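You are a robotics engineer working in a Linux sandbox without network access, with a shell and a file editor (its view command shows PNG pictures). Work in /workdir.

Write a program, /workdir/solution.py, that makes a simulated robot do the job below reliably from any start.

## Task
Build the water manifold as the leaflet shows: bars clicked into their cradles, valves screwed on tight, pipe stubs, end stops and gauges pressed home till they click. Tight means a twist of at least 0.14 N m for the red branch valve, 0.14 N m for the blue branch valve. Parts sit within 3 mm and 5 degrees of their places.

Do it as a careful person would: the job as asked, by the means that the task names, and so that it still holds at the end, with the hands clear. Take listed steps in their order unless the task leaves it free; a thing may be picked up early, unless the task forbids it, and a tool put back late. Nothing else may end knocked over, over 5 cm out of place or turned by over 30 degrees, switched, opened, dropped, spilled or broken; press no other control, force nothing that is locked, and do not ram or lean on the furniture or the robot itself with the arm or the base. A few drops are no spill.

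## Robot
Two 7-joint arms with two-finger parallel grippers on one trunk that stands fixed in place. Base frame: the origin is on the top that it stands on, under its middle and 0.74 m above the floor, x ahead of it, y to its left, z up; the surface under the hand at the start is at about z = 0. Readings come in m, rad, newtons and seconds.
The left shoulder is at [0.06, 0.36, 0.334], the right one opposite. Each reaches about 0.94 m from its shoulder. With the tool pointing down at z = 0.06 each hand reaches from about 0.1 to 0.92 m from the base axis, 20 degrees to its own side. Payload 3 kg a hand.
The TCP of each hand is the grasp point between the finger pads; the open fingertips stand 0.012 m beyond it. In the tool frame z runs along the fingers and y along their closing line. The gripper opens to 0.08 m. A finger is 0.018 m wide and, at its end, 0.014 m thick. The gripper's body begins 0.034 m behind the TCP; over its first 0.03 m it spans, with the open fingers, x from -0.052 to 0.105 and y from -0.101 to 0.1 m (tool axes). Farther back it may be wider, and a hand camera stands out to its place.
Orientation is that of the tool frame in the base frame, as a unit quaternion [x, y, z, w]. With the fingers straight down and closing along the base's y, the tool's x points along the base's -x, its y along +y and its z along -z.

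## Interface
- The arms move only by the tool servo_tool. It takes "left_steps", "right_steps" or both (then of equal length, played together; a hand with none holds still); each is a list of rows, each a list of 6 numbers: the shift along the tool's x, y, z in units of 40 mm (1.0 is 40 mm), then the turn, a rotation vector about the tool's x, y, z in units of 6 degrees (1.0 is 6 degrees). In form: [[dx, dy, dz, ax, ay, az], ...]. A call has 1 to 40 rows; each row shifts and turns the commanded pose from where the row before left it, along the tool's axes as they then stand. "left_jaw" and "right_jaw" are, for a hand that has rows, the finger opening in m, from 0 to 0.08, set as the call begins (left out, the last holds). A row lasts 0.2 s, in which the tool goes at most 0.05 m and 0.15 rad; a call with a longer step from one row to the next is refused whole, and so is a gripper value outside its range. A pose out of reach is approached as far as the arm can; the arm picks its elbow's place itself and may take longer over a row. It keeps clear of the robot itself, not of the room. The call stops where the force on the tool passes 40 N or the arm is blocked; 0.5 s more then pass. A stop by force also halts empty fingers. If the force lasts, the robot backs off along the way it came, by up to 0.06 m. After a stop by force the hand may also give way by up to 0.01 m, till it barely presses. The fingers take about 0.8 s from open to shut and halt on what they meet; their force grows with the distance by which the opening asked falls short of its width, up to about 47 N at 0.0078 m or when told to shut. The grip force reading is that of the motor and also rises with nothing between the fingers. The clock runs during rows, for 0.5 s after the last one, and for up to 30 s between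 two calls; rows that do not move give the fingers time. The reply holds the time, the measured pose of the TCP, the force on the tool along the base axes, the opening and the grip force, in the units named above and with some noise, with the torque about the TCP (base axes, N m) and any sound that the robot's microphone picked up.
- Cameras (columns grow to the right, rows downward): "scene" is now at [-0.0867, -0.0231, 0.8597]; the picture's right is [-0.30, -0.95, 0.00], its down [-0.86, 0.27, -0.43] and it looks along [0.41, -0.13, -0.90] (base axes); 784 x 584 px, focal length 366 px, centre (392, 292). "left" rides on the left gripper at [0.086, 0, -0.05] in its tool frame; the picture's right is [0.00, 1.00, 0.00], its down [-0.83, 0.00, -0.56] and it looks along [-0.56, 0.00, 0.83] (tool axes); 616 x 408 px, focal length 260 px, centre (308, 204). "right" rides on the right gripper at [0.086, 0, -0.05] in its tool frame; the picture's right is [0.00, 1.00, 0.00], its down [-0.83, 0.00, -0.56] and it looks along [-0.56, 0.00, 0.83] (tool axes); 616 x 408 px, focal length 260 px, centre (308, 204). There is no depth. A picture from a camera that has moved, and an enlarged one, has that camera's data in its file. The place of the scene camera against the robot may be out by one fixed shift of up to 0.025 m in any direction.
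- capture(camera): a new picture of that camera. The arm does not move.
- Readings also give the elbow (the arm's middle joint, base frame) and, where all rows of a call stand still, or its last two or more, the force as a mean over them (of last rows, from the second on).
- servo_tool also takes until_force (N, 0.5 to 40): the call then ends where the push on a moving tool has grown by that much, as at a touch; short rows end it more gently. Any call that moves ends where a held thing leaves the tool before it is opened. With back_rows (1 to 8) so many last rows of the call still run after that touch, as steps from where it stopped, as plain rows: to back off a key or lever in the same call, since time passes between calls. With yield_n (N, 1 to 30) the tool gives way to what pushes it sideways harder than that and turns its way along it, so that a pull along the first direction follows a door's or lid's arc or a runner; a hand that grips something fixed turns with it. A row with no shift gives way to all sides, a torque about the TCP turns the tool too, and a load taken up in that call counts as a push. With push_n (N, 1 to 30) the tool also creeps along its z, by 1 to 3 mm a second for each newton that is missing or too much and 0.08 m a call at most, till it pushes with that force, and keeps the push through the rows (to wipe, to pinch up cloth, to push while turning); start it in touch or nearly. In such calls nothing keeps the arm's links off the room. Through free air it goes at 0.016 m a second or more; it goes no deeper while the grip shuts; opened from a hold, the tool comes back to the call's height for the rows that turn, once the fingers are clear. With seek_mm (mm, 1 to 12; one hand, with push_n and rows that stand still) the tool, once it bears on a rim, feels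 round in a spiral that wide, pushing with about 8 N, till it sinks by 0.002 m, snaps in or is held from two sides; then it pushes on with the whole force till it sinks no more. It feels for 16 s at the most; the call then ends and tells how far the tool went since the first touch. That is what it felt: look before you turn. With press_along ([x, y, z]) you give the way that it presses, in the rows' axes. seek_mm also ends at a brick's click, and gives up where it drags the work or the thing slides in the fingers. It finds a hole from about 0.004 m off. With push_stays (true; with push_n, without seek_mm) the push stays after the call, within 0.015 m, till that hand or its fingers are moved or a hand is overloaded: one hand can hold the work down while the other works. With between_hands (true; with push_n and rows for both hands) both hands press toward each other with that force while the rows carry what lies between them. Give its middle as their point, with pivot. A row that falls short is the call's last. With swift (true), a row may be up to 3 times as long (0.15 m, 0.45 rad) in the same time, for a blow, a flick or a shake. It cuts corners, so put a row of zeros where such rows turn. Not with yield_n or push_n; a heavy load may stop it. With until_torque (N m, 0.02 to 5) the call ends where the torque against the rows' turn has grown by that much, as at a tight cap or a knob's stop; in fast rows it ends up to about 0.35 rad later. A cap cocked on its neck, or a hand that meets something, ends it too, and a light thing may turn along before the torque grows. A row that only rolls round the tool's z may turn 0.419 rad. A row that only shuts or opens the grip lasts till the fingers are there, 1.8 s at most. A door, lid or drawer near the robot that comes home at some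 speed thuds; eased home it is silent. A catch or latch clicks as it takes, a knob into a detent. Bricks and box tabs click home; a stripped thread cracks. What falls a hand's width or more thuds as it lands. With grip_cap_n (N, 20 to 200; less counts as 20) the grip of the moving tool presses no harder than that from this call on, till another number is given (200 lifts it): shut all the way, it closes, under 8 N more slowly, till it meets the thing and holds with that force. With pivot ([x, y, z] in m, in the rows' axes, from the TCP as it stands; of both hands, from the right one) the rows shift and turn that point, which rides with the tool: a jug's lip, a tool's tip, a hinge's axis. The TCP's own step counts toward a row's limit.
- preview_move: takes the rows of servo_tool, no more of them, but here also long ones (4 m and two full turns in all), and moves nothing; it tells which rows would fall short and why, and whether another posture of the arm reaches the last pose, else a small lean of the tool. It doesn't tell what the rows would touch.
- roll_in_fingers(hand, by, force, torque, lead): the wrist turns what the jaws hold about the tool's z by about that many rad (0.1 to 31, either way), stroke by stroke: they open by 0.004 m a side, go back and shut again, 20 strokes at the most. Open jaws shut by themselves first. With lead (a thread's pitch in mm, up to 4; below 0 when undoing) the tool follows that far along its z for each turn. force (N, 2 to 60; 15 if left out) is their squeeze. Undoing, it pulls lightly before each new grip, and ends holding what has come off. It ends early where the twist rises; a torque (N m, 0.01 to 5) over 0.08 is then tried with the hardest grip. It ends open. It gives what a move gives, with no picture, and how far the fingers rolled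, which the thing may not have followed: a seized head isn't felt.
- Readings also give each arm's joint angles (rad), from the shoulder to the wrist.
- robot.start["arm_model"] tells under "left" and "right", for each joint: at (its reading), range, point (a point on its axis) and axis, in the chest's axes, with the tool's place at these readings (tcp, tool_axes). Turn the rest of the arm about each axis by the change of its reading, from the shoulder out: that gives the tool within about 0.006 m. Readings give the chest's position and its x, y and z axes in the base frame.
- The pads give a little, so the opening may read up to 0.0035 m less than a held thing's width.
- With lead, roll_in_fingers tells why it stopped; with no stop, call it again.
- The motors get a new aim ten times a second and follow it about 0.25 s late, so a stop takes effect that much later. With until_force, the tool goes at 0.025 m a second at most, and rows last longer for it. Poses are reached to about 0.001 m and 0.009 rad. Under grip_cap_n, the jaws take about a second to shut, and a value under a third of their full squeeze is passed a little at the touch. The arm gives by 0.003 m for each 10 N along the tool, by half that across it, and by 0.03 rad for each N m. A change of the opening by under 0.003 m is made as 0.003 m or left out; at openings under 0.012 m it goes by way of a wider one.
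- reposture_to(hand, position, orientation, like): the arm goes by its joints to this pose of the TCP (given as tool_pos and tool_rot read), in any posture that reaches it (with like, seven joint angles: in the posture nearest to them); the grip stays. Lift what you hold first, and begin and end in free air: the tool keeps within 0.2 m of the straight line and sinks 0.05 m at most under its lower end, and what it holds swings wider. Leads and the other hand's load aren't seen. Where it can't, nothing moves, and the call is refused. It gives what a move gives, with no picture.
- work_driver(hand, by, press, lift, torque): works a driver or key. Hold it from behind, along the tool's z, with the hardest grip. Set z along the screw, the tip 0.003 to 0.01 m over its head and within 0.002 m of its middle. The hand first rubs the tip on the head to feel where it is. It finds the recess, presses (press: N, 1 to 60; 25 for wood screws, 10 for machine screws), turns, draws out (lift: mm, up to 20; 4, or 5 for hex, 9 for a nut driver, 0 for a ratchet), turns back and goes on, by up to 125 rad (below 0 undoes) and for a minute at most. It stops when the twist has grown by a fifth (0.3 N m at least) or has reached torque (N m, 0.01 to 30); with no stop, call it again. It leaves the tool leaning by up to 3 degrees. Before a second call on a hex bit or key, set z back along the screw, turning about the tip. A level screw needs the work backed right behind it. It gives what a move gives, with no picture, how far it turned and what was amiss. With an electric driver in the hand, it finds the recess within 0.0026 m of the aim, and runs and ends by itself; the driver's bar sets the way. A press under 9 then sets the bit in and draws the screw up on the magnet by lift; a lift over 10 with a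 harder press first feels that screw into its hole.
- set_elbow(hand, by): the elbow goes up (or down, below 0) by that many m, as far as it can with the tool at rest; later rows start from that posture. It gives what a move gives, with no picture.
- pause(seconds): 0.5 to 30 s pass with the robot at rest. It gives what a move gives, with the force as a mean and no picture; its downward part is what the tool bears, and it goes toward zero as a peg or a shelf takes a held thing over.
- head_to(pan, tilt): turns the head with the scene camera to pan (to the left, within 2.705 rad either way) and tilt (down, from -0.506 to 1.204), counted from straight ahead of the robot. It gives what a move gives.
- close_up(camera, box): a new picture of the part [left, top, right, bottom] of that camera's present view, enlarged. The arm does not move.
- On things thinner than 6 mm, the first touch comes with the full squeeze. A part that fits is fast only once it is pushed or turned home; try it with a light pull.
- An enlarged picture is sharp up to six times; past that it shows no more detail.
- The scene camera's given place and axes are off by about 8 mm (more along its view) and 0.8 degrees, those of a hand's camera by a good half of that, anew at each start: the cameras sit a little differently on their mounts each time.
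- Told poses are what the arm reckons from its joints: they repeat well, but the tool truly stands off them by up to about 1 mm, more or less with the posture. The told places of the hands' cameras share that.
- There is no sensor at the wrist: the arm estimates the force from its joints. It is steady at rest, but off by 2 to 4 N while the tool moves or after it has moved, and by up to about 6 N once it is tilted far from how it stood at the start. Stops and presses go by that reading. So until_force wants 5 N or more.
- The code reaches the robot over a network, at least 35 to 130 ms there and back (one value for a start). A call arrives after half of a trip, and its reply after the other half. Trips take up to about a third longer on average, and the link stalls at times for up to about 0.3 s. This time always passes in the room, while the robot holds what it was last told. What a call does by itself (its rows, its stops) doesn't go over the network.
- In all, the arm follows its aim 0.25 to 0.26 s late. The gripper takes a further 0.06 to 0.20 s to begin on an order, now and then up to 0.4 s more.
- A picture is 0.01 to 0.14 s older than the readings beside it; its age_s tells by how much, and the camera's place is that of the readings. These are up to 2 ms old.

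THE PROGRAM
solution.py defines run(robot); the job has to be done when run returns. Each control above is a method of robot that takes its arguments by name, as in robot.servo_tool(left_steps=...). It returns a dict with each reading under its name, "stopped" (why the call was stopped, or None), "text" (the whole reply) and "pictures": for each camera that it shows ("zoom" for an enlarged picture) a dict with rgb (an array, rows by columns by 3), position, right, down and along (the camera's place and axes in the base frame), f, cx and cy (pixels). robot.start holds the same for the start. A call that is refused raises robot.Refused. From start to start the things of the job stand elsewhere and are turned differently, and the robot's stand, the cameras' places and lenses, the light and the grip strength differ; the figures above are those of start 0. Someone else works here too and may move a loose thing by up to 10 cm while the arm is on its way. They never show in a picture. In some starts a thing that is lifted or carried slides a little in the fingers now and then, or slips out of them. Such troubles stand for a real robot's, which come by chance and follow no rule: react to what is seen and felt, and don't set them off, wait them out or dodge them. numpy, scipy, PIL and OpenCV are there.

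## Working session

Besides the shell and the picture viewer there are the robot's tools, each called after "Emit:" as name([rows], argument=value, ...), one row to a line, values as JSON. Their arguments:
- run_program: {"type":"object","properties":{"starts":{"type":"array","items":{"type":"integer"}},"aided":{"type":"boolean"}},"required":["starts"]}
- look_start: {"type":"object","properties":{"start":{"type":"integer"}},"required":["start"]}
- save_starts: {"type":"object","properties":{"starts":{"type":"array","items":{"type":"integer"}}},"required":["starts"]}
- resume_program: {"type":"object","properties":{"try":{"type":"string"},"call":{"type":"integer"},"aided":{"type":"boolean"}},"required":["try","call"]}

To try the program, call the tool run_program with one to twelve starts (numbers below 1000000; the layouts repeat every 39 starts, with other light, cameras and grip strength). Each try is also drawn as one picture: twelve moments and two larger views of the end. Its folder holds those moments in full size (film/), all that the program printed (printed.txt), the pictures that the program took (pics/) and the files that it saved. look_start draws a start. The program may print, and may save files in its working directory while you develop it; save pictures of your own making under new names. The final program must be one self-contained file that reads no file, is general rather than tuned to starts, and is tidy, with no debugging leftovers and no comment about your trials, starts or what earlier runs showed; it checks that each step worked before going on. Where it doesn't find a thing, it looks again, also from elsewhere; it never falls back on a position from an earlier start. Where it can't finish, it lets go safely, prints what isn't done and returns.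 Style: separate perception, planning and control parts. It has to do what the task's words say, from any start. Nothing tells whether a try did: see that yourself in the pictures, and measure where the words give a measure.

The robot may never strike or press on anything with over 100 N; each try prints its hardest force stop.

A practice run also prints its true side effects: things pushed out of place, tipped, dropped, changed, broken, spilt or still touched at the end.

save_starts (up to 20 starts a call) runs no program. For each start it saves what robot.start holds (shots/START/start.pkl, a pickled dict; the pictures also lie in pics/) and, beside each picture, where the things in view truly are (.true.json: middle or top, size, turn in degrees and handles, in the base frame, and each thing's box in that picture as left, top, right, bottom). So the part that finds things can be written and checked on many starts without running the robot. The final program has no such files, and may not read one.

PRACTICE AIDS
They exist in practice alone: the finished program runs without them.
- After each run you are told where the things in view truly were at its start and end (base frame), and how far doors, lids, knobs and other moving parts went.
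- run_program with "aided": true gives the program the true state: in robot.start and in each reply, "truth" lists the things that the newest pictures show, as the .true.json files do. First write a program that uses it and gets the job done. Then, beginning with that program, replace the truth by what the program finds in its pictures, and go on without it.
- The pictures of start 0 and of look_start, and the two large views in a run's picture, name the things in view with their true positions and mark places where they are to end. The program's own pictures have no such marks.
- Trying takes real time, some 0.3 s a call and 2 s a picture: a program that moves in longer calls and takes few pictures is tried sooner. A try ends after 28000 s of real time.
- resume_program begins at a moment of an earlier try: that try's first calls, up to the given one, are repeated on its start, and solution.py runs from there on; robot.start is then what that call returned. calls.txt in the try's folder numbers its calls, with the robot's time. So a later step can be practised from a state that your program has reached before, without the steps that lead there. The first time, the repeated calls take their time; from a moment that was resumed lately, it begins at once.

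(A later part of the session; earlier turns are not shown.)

```bash
cd /workdir && ls -la . src dev && wc -l src/*.py
```

```text
.:
total 100
drwxr-xr-x  9 agent agent  4096 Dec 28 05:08 .
drwxr-xr-x 22 root  root   4096 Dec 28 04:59 ..
drwxr-xr-x  2 agent agent  4096 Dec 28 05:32 dev
drwxr-xr-x  2 agent agent  4096 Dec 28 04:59 pics
drwxr-xr-x 25 agent agent  4096 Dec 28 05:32 runs
drwxr-xr-x 41 agent agent  4096 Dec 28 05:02 shots
-rw-r--r--  1 agent agent 62405 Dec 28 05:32 solution.py
drwxr-xr-x  2 agent agent  4096 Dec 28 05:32 src
drwxr-xr-x  3 agent agent  4096 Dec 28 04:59 start0
drwxr-xr-x  2 agent agent  4096 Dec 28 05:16 v

dev:
total 100
drwxr-xr-x 2 agent agent 4096 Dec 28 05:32 .
drwxr-xr-x 9 agent agent 4096 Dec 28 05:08 ..
-rw-r--r-- 1 agent agent  874 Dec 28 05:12 colstat.py
-rw-r--r-- 1 agent agent 1580 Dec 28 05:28 common.py
-rw-r--r-- 1 agent agent 1694 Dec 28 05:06 e1.py
-rw-r--r-- 1 agent agent 1789 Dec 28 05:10 e2.py
-rw-r--r-- 1 agent agent 1269 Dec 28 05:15 e3.py
-rw-r--r-- 1 agent agent 1383 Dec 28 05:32 e4.py
-rw-r--r-- 1 agent agent 1882 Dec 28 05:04 lib0.py
-rw-r--r-- 1 agent agent 1156 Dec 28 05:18 m1.py
-rw-r--r-- 1 agent agent 2988 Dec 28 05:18 m2.py
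-rw-r--r-- 1 agent agent  939 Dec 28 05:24 m3.py
-rw-r--r-- 1 agent agent 1453 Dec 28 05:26 m4.py
-rw-r--r-- 1 agent agent 1950 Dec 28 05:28 measure.py
-rwxr-xr-x 1 agent agent  129 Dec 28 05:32 mk.sh
-rw-r--r-- 1 agent agent  786 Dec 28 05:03 mont.py
-rw-r--r-- 1 agent agent 1209 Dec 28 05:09 ortho.py
-rw-r--r-- 1 agent agent  792 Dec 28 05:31 t_balls.py
-rw-r--r-- 1 agent agent  439 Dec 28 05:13 t_cls.py
-rw-r--r-- 1 agent agent 2364 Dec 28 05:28 t_find.py
-rw-r--r-- 1 agent agent  797 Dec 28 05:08 t_kin.py
-rw-r--r-- 1 agent agent  569 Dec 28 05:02 tab.py
-rw-r--r-- 1 agent agent 3586 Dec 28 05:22 x0.py
-rw-r--r-- 1 agent agent 2062 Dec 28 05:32 x1.py

src:
total 88
drwxr-xr-x 2 agent agent 4096 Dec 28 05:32 .
drwxr-xr-x 9 agent agent 4096 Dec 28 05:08 ..
-rw-r--r-- 1 agent agent 3064 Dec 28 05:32 00_head.py
-rw-r--r-- 1 agent agent 3342 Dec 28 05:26 10_solids.py
-rw-r--r-- 1 agent agent 6185 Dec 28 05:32 12_parts.py
-rw-r--r-- 1 agent agent 5742 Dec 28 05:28 20_view.py
-rw-r--r-- 1 agent agent 8197 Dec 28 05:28 24_fit.py
-rw-r--r-- 1 agent agent 9277 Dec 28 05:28 26_find.py
-rw-r--r-- 1 agent agent 7609 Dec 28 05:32 40_kin.py
-rw-r--r-- 1 agent agent 8230 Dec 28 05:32 42_room.py
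-rw-r--r-- 1 agent agent 2857 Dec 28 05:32 44_station.py
-rw-r--r-- 1 agent agent 4457 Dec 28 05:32 60_body.py
  104 src/00_head.py
   77 src/10_solids.py
  137 src/12_parts.py
  122 src/20_view.py
  151 src/24_fit.py
  170 src/26_find.py
  137 src/40_kin.py
  170 src/42_room.py
   65 src/44_station.py
  102 src/60_body.py
 1235 total
```

```bash
cd /workdir && cat src/00_head.py src/10_solids.py src/12_parts.py
```

```text
"""Builds the water manifold of the leaflet with a two-armed robot."""
import functools
import itertools
from collections import Counter
from dataclasses import dataclass, field

import cv2
import numpy as np
from scipy.spatial import ConvexHull, KDTree
from scipy.spatial.transform import Rotation

MM = 0.001
DEG = np.pi / 180
HANDS = ("left", "right")
EX, EY, EZ = np.eye(3)


# ======================================================================================
# Geometry
# ======================================================================================

def unit(v):
    v = np.asarray(v, float)
    return v / np.maximum(np.linalg.norm(v, axis=-1, keepdims=True), 1e-12)


def wrap(angle):
    return (angle + np.pi) % (2 * np.pi) - np.pi


def rot(axis, angle):
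    """Rotation matrices about one unit axis, for one angle or an array of them."""
    k = np.array([[0, -axis[2], axis[1]], [axis[2], 0, -axis[0]], [-axis[1], axis[0], 0]])
    a = np.asarray(angle, float)[..., None, None]
    return np.eye(3) + np.sin(a) * k + (1 - np.cos(a)) * (k @ k)


def frame(R=np.eye(3), p=(0, 0, 0)):
    """4 x 4 poses from rotations and positions."""
    R, p = np.asarray(R, float), np.asarray(p, float)
    T = np.zeros(np.broadcast_shapes(R.shape[:-2], p.shape[:-1]) + (4, 4))
    T[..., :3, :3], T[..., :3, 3], T[..., 3, 3] = R, p, 1
    return T


def shift(x=0.0, y=0.0, z=0.0):
    return frame(p=(x, y, z))


def spin(axis, angle, point=(0, 0, 0)):
    """Poses that turn about the line through a point."""
    R = rot(axis, angle)
    return frame(R, np.asarray(point, float) - R @ np.asarray(point, float))


def twist(v):
    """The pose of a small step: three shifts and a rotation vector."""
    return frame(Rotation.from_rotvec(v[3:]).as_matrix(), v[:3])


def inverse(T):
    Rt = np.swapaxes(T[..., :3, :3], -1, -2)
    return frame(Rt, -(Rt @ T[..., :3, 3:])[..., 0])


def carry(T, points):
    """Points (n x 3, or a single one) moved by one pose or a stack of poses."""
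    points = np.asarray(points, float)
    if points.ndim == 1:
        return T[..., :3, :3] @ points + T[..., :3, 3]
    return points @ np.swapaxes(T[..., :3, :3], -1, -2) + T[..., None, :3, 3]


def rotvec(R):
    return Rotation.from_matrix(R).as_rotvec()


def gap(A, B):
    """Distance and angle between two poses."""
    return np.linalg.norm(A[:3, 3] - B[:3, 3]), np.linalg.norm(rotvec(A[:3, :3].T @ B[:3, :3]))


def between(A, B, n):
    """n poses on the straight way from A to B, the last being B."""
    s = np.arange(1, n + 1)[:, None] / n
    turn = Rotation.from_rotvec(s * rotvec(A[:3, :3].T @ B[:3, :3])).as_matrix()
    return frame(A[:3, :3] @ turn, A[:3, 3] + s * (B[:3, 3] - A[:3, 3]))


def heading(v):
    return np.arctan2(v[1], v[0])


def flat(angle):
    return np.array([np.cos(angle), np.sin(angle), 0.0])


def pointing_down(yaw):
    """Tool axes with the fingers straight down; the hand camera looks toward the yaw."""
    return rot(EZ, yaw) @ np.diag([-1.0, 1.0, -1.0])


def raised(T, height):
    return shift(z=height) @ T


# ======================================================================================
# Shapes (built in mm, kept in m)
# ======================================================================================

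BENCH, WOOD, BRASS, RED, BLUE, WHITE, GREY = range(7)
ANY = 7  # a surface whose colour tells nothing


class Solid:
    """A convex body of one colour."""

    def __init__(self, colour, corners):
        self.colour, self.corners = colour, np.asarray(corners, float) * MM
        hull = ConvexHull(self.corners)
        self.planes = np.unique(hull.equations.round(7) + 0.0, axis=0)
        self.faces = self.corners[hull.simplices]

    def surface(self, spacing):
        """Points all over the surface, those on the rims of the faces first."""
        rims, inside = [self.corners], []
        for face in self.faces:
            n = int(np.linalg.norm(face - np.roll(face, 1, 0), axis=1).max() / spacing) + 2
            i, j = np.triu_indices(n + 1)
            weights = np.c_[i, j - i, n - j] / n
            rims.append(weights[weights.min(1) == 0] @ face)
            inside.append(weights[weights.min(1) > 0] @ face)
        return np.concatenate(rims + inside)


def box(colour, x, y, z, pose=np.eye(4)):
    return Solid(colour, carry(pose, list(itertools.product(x, y, z))))


def lathe(colour, profile, sides=24, pose=np.eye(4)):
    """A body of revolution about z from (radius, z) pairs."""
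    a = np.arange(sides) * 2 * np.pi / sides
    rings = [np.stack([r * np.cos(a), r * np.sin(a), np.full(sides, z)], -1) for r, z in profile]
    return Solid(colour, carry(pose, np.concatenate(rings)))


def rod(colour, radius, z0, z1, sides=24, pose=np.eye(4)):
    return lathe(colour, [(radius, z0), (radius, z1)], sides, pose)


class Shape:
    """A set of solids that move together."""

    def __init__(self, solids, spacing=4 * MM):
        self.solids, self.spacing = solids, spacing
        self.colours = np.array([s.colour for s in solids])
        self.corners = np.concatenate([s.corners for s in solids])
        self.middle = (self.corners.min(0) + self.corners.max(0)) / 2
        self.radius = np.linalg.norm(self.corners - self.middle, axis=1).max()
        most = max(len(s.planes) for s in solids)
        self.planes = np.array([np.resize(s.planes, (most, 4)) for s in solids])

    def points(self):
        """Evenly spread points of the surface."""
        points = np.concatenate([s.surface(self.spacing) for s in self.solids])
        return points[np.unique(np.floor(points / self.spacing), axis=0, return_index=True)[1]]

    def distance(self, points):
        """How far points in the shape's frame lie outside it; near its edges this errs low."""
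        heights = self.planes[..., :3] @ points.T + self.planes[..., 3:]
        return heights.max(1).min(0)

    def hit(self, origin, rays):
        """Distance along each unit ray to each solid, inf where it misses."""
        slope = self.planes[..., :3] @ rays.T
        height = (self.planes[..., :3] @ origin + self.planes[..., 3])[..., None]
        t = -height / np.where(np.abs(slope) < 1e-9, 1e-9, slope)
        enter = np.where(slope < -1e-9, t, -np.inf).max(1)
        leave = np.where(slope < -1e-9, np.inf, t).min(1)
        return np.where((enter < leave) & (enter > 0), enter, np.inf).T


# ======================================================================================
# The things of the job
# ======================================================================================

ROWS = {RED: -47.3 * MM, BLUE: 47.3 * MM}  # the bars' places across the board
CRADLE_FLOOR = 20 * MM
STUD_PITCH = 80 * MM
BAR_TOP, STUD_TOP, VALVE_TOP = 28 * MM, 40 * MM, 58 * MM
RACK_HOLES, RACK_FLOOR, RACK_TOP = (-60 * MM, 0.0, 60 * MM), 5 * MM, 25 * MM
LENGTHS = {"short stub": 70 * MM, "long stub": 100 * MM}
ROUND = ("short stub", "long stub", "end stop", "gauge")
ON_SIDE = spin(EY, np.pi / 2)  # lays a thing's z along x


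def board_shape():
    solids = [box(WOOD, (-88.3, 88.3), (-150, 150), (0, 12))]
    for (colour, x), end in itertools.product(ROWS.items(), (1, -1)):
        at = shift(x / MM)
        solids += [box(colour, (-19, 19), (end * 90.8, end * 120.4), (12, 19.5), at),
                   box(colour, (-19, 19), (end * 116, end * 120.4), (19.5, 30.3), at)]
        solids += [box(colour, (side * 14.8, side * 19), (end * 90.8, end * 116), (19.5, 35), at) for side in (1, -1)]
    return Shape(solids, 5 * MM)


def bar_shape(colour):
    ends = (-115, -50.3, -30.3, 30.3, 50.3, 115)
    solids = [box(colour if k % 2 else BRASS, ends[k:k + 2], (-14, 14), (0, 27.5)) for k in range(5)]
    return Shape(solids + [rod(BRASS, 10, 27.5, 40, 16, shift(x)) for x in (-80, 0, 80)])


def valve_shape(colour):
    """The lever stands out along x."""
    return Shape([rod(BRASS, 16.17, 0, 14, 6), rod(BRASS, 12.9, 14, 39), rod(BRASS, 12, 39, 53.3),
                  rod(colour, 12.6, 53.3, 58), rod(BRASS, 9.6, 57, 58.1),
                  rod(BRASS, 4.2, 12, 18, 8, shift(z=28) @ ON_SIDE),
                  Solid(colour, [(x, y * (5 - cut), 28 + z * (15.3 - cut)) for x, cut in
                                 ((18, 1.2), (19.3, 0), (22.9, 0), (24.2, 1.2)) for y in (1, -1) for z in (1, -1)])])


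def leaflet_shape():
    """The card, which faces -x, and the room that its easel takes."""
    card = box(WHITE, (0, 1), (-214, 214), (0, 306), shift(z=2) @ spin(EY, 30 * DEG))
    easel = Solid(ANY, [(x, y, z) for x, z in ((2, 0), (155, 265), (170, 0)) for y in (-212, 212)])
    return Shape([card, easel], 8 * MM)


def arm_foot_shape():
    """The fixed foot of an arm with the column above it, a little larger than it is."""
    plate = [(x, side * y, z) for x, y in ((78, 20), (60, 55), (10, 83), (-60, 100), (-160, 66))
             for side in (1, -1) for z in (0, 25)]
    hood = lathe(ANY, [(74, 0), (74, 60), (64, 145)], 16).corners / MM
    return Shape([Solid(ANY, np.r_[plate, hood, [(-130, 55, 115), (-130, -55, 115)]]), rod(ANY, 63, 145, 250, 16)], 7 * MM)


def mast_shape():
    """The post of the scene camera, with room for its head."""
    return Shape([rod(ANY, 54, 0, 70, 12), box(ANY, (-170, 40), (-40, 40), (70, 700)),
                  box(ANY, (-200, 40), (-130, 130), (700, 960))], 12 * MM)


@functools.cache
def shape_of(kind, colour):
    if kind in LENGTHS:
        return Shape([rod(colour, 8, 0, LENGTHS[kind] / MM)], 3 * MM)
    return {"board": board_shape,
            "leaflet": leaflet_shape,
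            "arm foot": arm_foot_shape,
            "mast": mast_shape,
            "bar": lambda: bar_shape(colour),
            "valve": lambda: valve_shape(colour),
            "rack": lambda: Shape([box(WOOD, (-85.3, 85.3), (-22.8, 22.8), (0, 24.5))]),
            "end stop": lambda: Shape([rod(ANY, 12.4, 0, 3.5), lathe(BRASS, [(12.3, 3.5), (12.4, 22.5), (10.2, 25)])]),
            "gauge": lambda: Shape([rod(ANY, 12.4, 0, 3.5), rod(BRASS, 12.2, 3.5, 25), rod(ANY, 20.9, 25, 39),
                                    rod(WHITE, 20.5, 39, 40)])}[kind]()


def rest_poses(kind):
    """The ways a thing can rest on the bench: (pose, range of distinct turns, step)."""
    def resting(turn, turns=2 * np.pi, step=15 * DEG):
        shape = shape_of(kind, RED)
        x, y, _ = carry(turn, shape.middle)
        return shift(-x, -y, -carry(turn, shape.corners)[:, 2].min()) @ turn, turns, step
    upright, over = np.eye(4), spin(EX, np.pi)
    if kind == "bar":
        return [resting(upright, np.pi, 4 * DEG), resting(spin(EX, np.pi / 2), step=4 * DEG)]
    if kind == "valve":
        return [resting(upright, step=30 * DEG), resting(over, step=30 * DEG)] + [
            resting(ON_SIDE @ spin(EZ, roll * DEG)) for roll in (90, -90, 150, -150)]
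    if kind in LENGTHS:
        return [resting(ON_SIDE, np.pi, 8 * DEG)]
    if kind in ("end stop", "gauge"):
        tilt = spin(EY, -19 * DEG if kind == "gauge" else 0)
        return [resting(upright, DEG), resting(over, DEG), resting(tilt @ ON_SIDE)]
    return [(upright, np.pi, 5 * DEG)] if kind == "rack" else [(upright, 2 * np.pi, 6 * DEG)]


@dataclass(eq=False)
class Thing:
    """Something in the room, with its pose in the base frame."""
    kind: str
    colour: int
    pose: np.ndarray
    shape: Shape = None

    def __post_init__(self):
        self.shape = self.shape or shape_of(self.kind, self.colour)

    def __str__(self):
        return {RED: "red ", BLUE: "blue "}.get(self.colour, "") + self.kind

    @property
    def middle(self):
        return carry(self.pose, self.shape.middle)

    @property
    def axis(self):
        return self.pose[:3, 2]

    @property
    def points(self):
        return carry(self.pose, self.shape.points)


@functools.cache
def hand_shape(opening_mm):
    """The gripper in the tool's frame: two fingers, body, box and camera."""
    solids = []
    for side in (1, -1):
        def finger(outline):
            return Solid(ANY, [(x * half, side * (opening_mm / 2 + y), z) for half, y, z in outline for x in (1, -1)])
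        solids += [finger([(9, y, z) for y in (0, 14.3) for z in (-6, 12)]),
                   finger([(9.5, 4, -6), (9.5, 15.5, -2), (10.5, 26.5, -20), (10.5, 26.5, -34), (10.5, 9, -34)])]
    return Shape(solids + [box(ANY, (-21, 21), (-104, 104), (-112, -34)), box(ANY, (-53, -21), (-17, 17), (-82, -44)),
                           box(ANY, (21, 80), (-6, 6), (-100, -68)),
                           box(ANY, (-13, 13), (-15, 15), (-13, 13), shift(93, 0, -66) @ spin(EY, -34 * DEG))])
```

```bash
cd /workdir && cat src/20_view.py src/24_fit.py
```

```text
# ======================================================================================
# Perception: pictures
# ======================================================================================

def soft(x):
    return np.clip(0.5 + x, 0, 1)


def chroma(rgb):
    """Log ratios of red and blue to green, and the smoothed picture."""
    smooth = cv2.GaussianBlur(rgb.astype(np.float32), (0, 0), 0.8)
    log = np.log(smooth + 6)
    return log[..., 0] - log[..., 1], log[..., 2] - log[..., 1], smooth


def colour_cast(pictures):
    """How much greener than usual a camera shows the bench top."""
    found = []
    for picture in pictures:
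        r, b, _ = chroma(picture["rgb"])
        green = -r - 0.6 * b
        found.append(green[(green > 0.085) & (r < 0.0) & (np.abs(b + 0.08) < 0.15)])
    found = np.concatenate(found)
    return float(np.median(found)) - 0.155 if len(found) > 2000 else 0.0


def classify(rgb, cast):
    """The share of each colour class in each pixel; glare may be brass as well as wood."""
    r, b, smooth = chroma(rgb)
    r, b, level = r + 0.6 * cast, b + 0.66 * cast, smooth.mean(-1) + 6
    glare = soft((smooth[..., :2].min(-1) - 228) / 20)
    share = np.zeros((7,) + r.shape, np.float32)
    rest = np.ones_like(r)
    for colour, evidence in ((RED, (r + 0.3 * b - 0.32) / 0.16), (BLUE, (b - 0.5 * r - 0.36) / 0.2),
                             (BRASS, (0.5 * r - b - 0.45 * np.maximum(r, 0) - 0.43) / 0.1),
                             (BENCH, (-r - 0.6 * b - 0.07 - 0.4 * glare) / 0.06), (WOOD, (r - b - 0.2) / 0.1)):
        share[colour] = rest * soft(evidence)
        rest = rest - share[colour]
    share[BRASS] += glare * share[WOOD]
    small = [cv2.resize(m, None, fx=0.125, fy=0.125, interpolation=cv2.INTER_AREA)
             for m in (share[BENCH] * level, share[BENCH])]
    lit, weight = (cv2.GaussianBlur(m, (0, 0), 6) + 0.02 * m.mean() for m in small)
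    bench = cv2.resize((lit + 0.01) / (weight + 1e-4), r.shape[::-1])
    share[WHITE] = rest * np.maximum(soft((level / bench - 1.2) / 0.4), glare)
    share[GREY] = rest - share[WHITE]
    return share


class View:
    """A picture with its camera; `mount` corrects the camera's told pose."""

    def __init__(self, picture, mount=np.eye(4), cast=0.0):
        axes = np.array([picture["right"], picture["down"], picture["along"]]).T
        self.told = frame(Rotation.from_matrix(axes).as_matrix(), picture["position"])
        self.pose = self.told @ mount
        self.f, self.centre = picture["f"], np.array([picture["cx"], picture["cy"]]) - 0.5
        self.rgb = picture["rgb"]
        self.share = classify(self.rgb, cast)
        self.size = np.array(self.rgb.shape[1::-1])
        self.screen = np.full(self.rgb.shape[:2], np.inf, np.float32)

    @property
    def eye(self):
        return self.pose[:3, 3]

    def local(self, points):
        return (np.asarray(points) - self.eye) @ self.pose[:3, :3]

    def project(self, points):
        p = self.local(points)
        return p[..., :2] / np.maximum(p[..., 2:], 0.005) * self.f + self.centre

    def rays(self, pixels):
        xy = (np.asarray(pixels) - self.centre) / self.f
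        return unit(np.concatenate([xy, np.ones_like(xy[..., :1])], -1) @ self.pose[:3, :3].T)

    def contains(self, pixels, border=0):
        return ((pixels >= border) & (pixels <= self.size - 1 - border)).all(-1)

    def mask_robot(self, fingers, balls):
        """Notes where the hand's own fingers and other parts of the robot hide the room."""
        self.screen[:] = np.inf
        depths = self.local(balls[:, :3])[:, 2]
        for k in np.argsort(-depths):
            if depths[k] > balls[k, 3] + 0.02:
                cv2.circle(self.screen, self.project(balls[k, :3]).astype(int).tolist(),
                           int(balls[k, 3] * self.f / depths[k]), float(np.linalg.norm(balls[k, :3] - self.eye)), -1)
        for corners in fingers:
            ring = cv2.convexHull(self.project(corners).astype(np.int32))
            cv2.fillConvexPoly(self.screen, ring, 0.0)
            cv2.polylines(self.screen, [ring], True, 0.0, int(0.03 * self.f))

    def shows(self, points, border=0):
        """Whether points lie in the picture with nothing of the robot before them."""
        pixels = self.project(points)
        u, v = np.moveaxis(np.clip(pixels.round(), 0, self.size - 1).astype(int), -1, 0)
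        return self.contains(pixels, border) & (self.screen[v, u] > np.linalg.norm(points - self.eye, axis=-1))

    def sample(self, pixels):
        """Colour shares at an array (n x m x 2) of pixel places."""
        where = np.ascontiguousarray(pixels, np.float32)
        return np.stack([cv2.remap(layer, where, None, cv2.INTER_LINEAR, borderMode=cv2.BORDER_REPLICATE)
                         for layer in self.share], -1)

    def trace(self, pixels, things):
        """What each pixel meets first: distance, index of the thing (-1: none), solid, colour."""
        rays = self.rays(pixels)
        depth = np.full(len(rays), np.inf)
        owner, solid = np.full((2, len(rays)), -1)
        colour = np.full(len(rays), BENCH)
        for k, thing in enumerate(things):
            to_middle = thing.middle - self.eye
            near = np.flatnonzero(to_middle @ to_middle - (rays @ to_middle) ** 2 < thing.shape.radius ** 2)
            if len(near):
                t = thing.shape.hit(carry(inverse(thing.pose), self.eye), rays[near] @ thing.pose[:3, :3])
                first = t.min(1) < depth[near]
                near, t = near[first], t[first]
                depth[near], owner[near], solid[near] = t.min(1), k, t.argmin(1)
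                colour[near] = thing.shape.colours[solid[near]]
        return depth, owner, solid, colour


# ======================================================================================
# Perception: fitting shapes to the colour edges of pictures
# ======================================================================================

def outline(view, thing, others, count=260):
    """Visible colour borders of a thing: points, their normals in the picture, inner colours."""
    starts, ends, solids = [], [], []
    for k, solid in enumerate(thing.shape.solids):
        corners = carry(thing.pose, solid.corners)
        if solid.colour != ANY and view.local(corners)[:, 2].min() > 0.01:
            ring = corners[cv2.convexHull(view.project(corners).astype(np.float32), returnPoints=False)[:, 0]]
            starts.append(ring), ends.append(np.roll(ring, -1, 0)), solids.append(np.full(len(ring), k))
    if not starts:
        return np.zeros((0, 3)), np.zeros((0, 2)), np.zeros(0, int)
    starts, ends, solids = np.concatenate(starts), np.concatenate(ends), np.concatenate(solids)
    step = view.project(ends) - view.project(starts)
    length = np.linalg.norm(step, axis=1) + 1e-9
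    total = np.cumsum(length)
    along = np.arange(1, total[-1], max(total[-1] / (2 * count), 2.0))
    edge = np.searchsorted(total, along)
    points = ends[edge] - (ends - starts)[edge] * ((total[edge] - along) / length[edge])[:, None]
    normals = unit(step[edge, ::-1] * [1, -1])
    pixels = view.project(points)
    keep = view.shows(points, 4)
    points, normals, pixels, solids = points[keep], normals[keep], pixels[keep], solids[edge][keep]
    things = [thing] + [o for o in others if o is not thing]
    n = len(points)
    depth, owner, solid, colour = view.trace(
        np.concatenate([pixels - 0.7 * normals, pixels + 0.7 * normals, pixels + 3 * normals]), things)
    inner, outer, beyond = colour[:n], colour[n:2 * n], colour[2 * n:]
    covered = (owner[n:2 * n] > 0) & (depth[n:2 * n] < depth[:n] - 2 * MM)
    keep = (owner[:n] == 0) & (solid[:n] == solids) & (inner != outer) & (inner != beyond) & ~covered
    return points[keep], normals[keep], inner[keep]


def edge_offsets(view, points, normals, inner, reach):
    """How far along its normal each border really lies (pixels), and how clear it is (0..1)."""
    span = max(reach * view.f / np.median(view.local(points)[:, 2]), 3.0)
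    steps = np.linspace(-1.25 * span, 1.25 * span, 2 * int(min(1.25 * span, 30) + 1) + 1)
    profile = view.sample(view.project(points)[:, None] + steps[:, None] * normals[:, None])
    profile = np.take_along_axis(profile, inner[:, None, None], 2)[..., 0]
    fall = profile[:, :-1] - profile[:, 1:]
    places = (steps[:-1] + steps[1:]) / 2
    wide = cv2.boxFilter(fall, -1, (5, 1), normalize=False, borderType=cv2.BORDER_CONSTANT)
    best = (wide * (1 - 0.5 * (places / span) ** 2)).argmax(1)
    window = np.maximum(fall, 0) * (np.abs(np.arange(len(places)) - best[:, None]) <= 3) + 1e-9
    return (window * places).sum(1) / window.sum(1), wide[np.arange(len(best)), best].clip(0, 1)


def edge_terms(view, thing, others, reach):
    """Least-squares terms of a thing's borders: misfit (m), weight, and its slope in a base twist."""
    points, normals, inner = outline(view, thing, others)
    if len(points) < 6:
        return np.zeros(0), np.zeros(0), np.zeros((0, 6))
    offsets, clear = edge_offsets(view, points, normals, inner, reach)
    p = view.local(points)
    misfit = offsets * p[:, 2] / view.f
    across = np.c_[normals, -(normals * p[:, :2]).sum(1) / p[:, 2]] @ view.pose[:3, :3].T
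    scale = max(0.35 * reach, 0.8 * np.median(p[:, 2]) / view.f)
    weight = soft((clear - 0.4) / 0.4) / (1 + (misfit / scale) ** 2) ** 2
    return misfit, weight, np.c_[across, np.cross(points, across)]


def twist_basis(anchor):
    """Matrix that turns a twist in the anchor's frame into a twist in the base frame."""
    R, p = anchor[:3, :3], anchor[:3, 3]
    return np.block([[R, np.cross(p, R.T).T], [np.zeros((3, 3)), R]])


def fit(thing, views, others, anchor, spread, reaches=(6 * MM, 3 * MM, 1.5 * MM, 0.8 * MM)):
    """Moves a thing till its borders lie on those of the pictures; gives the share that does.

    `spread` tells how far it is expected to shift along and turn about the anchor's axes.
    """
    start, spread = thing.pose, np.asarray(spread, float)
    state, support = np.zeros(6), 0.0
    for reach in reaches:
        for _ in range(2):
            terms = [edge_terms(view, thing, others, reach) for view in views]
            misfit, weight, slope = (np.concatenate(t) for t in zip(*terms))
            if len(misfit) < 6:
                return 0.0
            basis = twist_basis(anchor @ frame(p=state[:3]))
            J = slope @ basis * spread
            w = weight / (0.25 * reach) ** 2 * min(1.0, 40 / len(misfit))
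            scaled = np.divide(state, spread, out=np.zeros(6), where=spread > 0)
            state = state + spread * np.linalg.solve(J.T @ (J * w[:, None]) + np.eye(6), J.T @ (w * misfit) - scaled)
            thing.pose = anchor @ twist(state) @ inverse(anchor) @ start
            support = float((weight > 0.25).mean())
    return support


def fit_on_bench(thing, views, others, reaches=(6 * MM, 3 * MM, 1.5 * MM)):
    """Fits a thing that can only slide and turn on a level surface."""
    round_ = thing.kind in ROUND and abs(thing.axis[2]) > 0.99
    spread = (0.01, 0.01, 0, 0, 0, 0 if round_ else 0.2)
    return fit(thing, views, others, frame(p=thing.middle), spread, reaches)


def calibrate(views, board, others):
    """The correction of a hand camera's mount that makes its views agree on the board."""
    spread = np.array([6 * MM] * 3 + [0.01] * 3 + [0.02, 0.02, 0.5 * MM, 0.001, 0.001, 0.05])
    start, state = board.pose, np.zeros(12)
    for reach in np.repeat((12 * MM, 6 * MM, 3 * MM, 1.5 * MM, 1 * MM), 2):
        H, g = np.eye(12), -state / spread
        for view in views:
            view.pose = view.told @ twist(state[:6])
            misfit, weight, slope = edge_terms(view, board, others, reach)
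            J = np.c_[-slope @ twist_basis(view.pose), slope @ twist_basis(board.pose)] * spread
            w = weight / (0.25 * reach) ** 2 * 40 / max(len(misfit), 40)
            H, g = H + J.T @ (J * w[:, None]), g + J.T @ (w * misfit)
        state = state + spread * np.linalg.solve(H, g)
        board.pose = start @ twist(state[6:])
    return twist(state[:6])


# How well a seen colour (column) bears out an expected one (row).
LIKENESS = np.array([[1, -1, -1, -1, -1, -1, 0],
                     [-1, 1, 0, 0, 0, 0, 0],
                     [-1, 0, 1, -0.7, -1, -0.3, -0.2],
                     [-1, -1, -1, 1, -1, -0.5, -0.3],
                     [-1, -1, -1, -1, 1, -0.5, -0.3],
                     [-1, -1, -1, -1, -1, 1, 0.2],
                     [0, 0, 0, 0, 0, 0, 0],
                     [0, 0, 0, 0, 0, 0, 0]], np.float32)
TELLING = np.array([0, 1, 1, 2.5, 2.5, 1, 0, 0], np.float32)  # the weight of each colour


def agreement(thing, views, others):
    """How well the pictures bear a thing out (-1..1), and how much of it they show (m2, share)."""
    things = [thing] + [o for o in others if o is not thing]
    score = area = shown = 0.0
    for view in views:
        corners = carry(thing.pose, thing.shape.corners)
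        if view.local(corners)[:, 2].min() < 0.01:
            continue
        pixels = view.project(corners)
        low, high = pixels.min(0), pixels.max(0)
        step = np.sqrt(np.prod(high - low) / 900)
        grid = np.stack(np.meshgrid(*(np.arange(a, b, step) for a, b in zip(low, high))), -1).reshape(-1, 2)
        depth, _, _, colour = view.trace(grid, [thing])
        on = TELLING[colour] > 0
        grid, depth, colour = grid[on], depth[on], colour[on]
        seen = view.shows(view.eye + view.rays(grid) * depth[:, None]) & (view.trace(grid, things)[1] == 0)
        if seen.any():
            weight = (TELLING[colour] * (step * depth / view.f) ** 2)[seen]
            likeness = (view.sample(grid[None, seen])[0] * LIKENESS[colour[seen]]).sum(1).clip(-1, 1)
            score, area, shown = score + weight @ likeness, area + weight.sum(), max(shown, seen.mean())
    return score / max(area, 1e-9), area, shown
```

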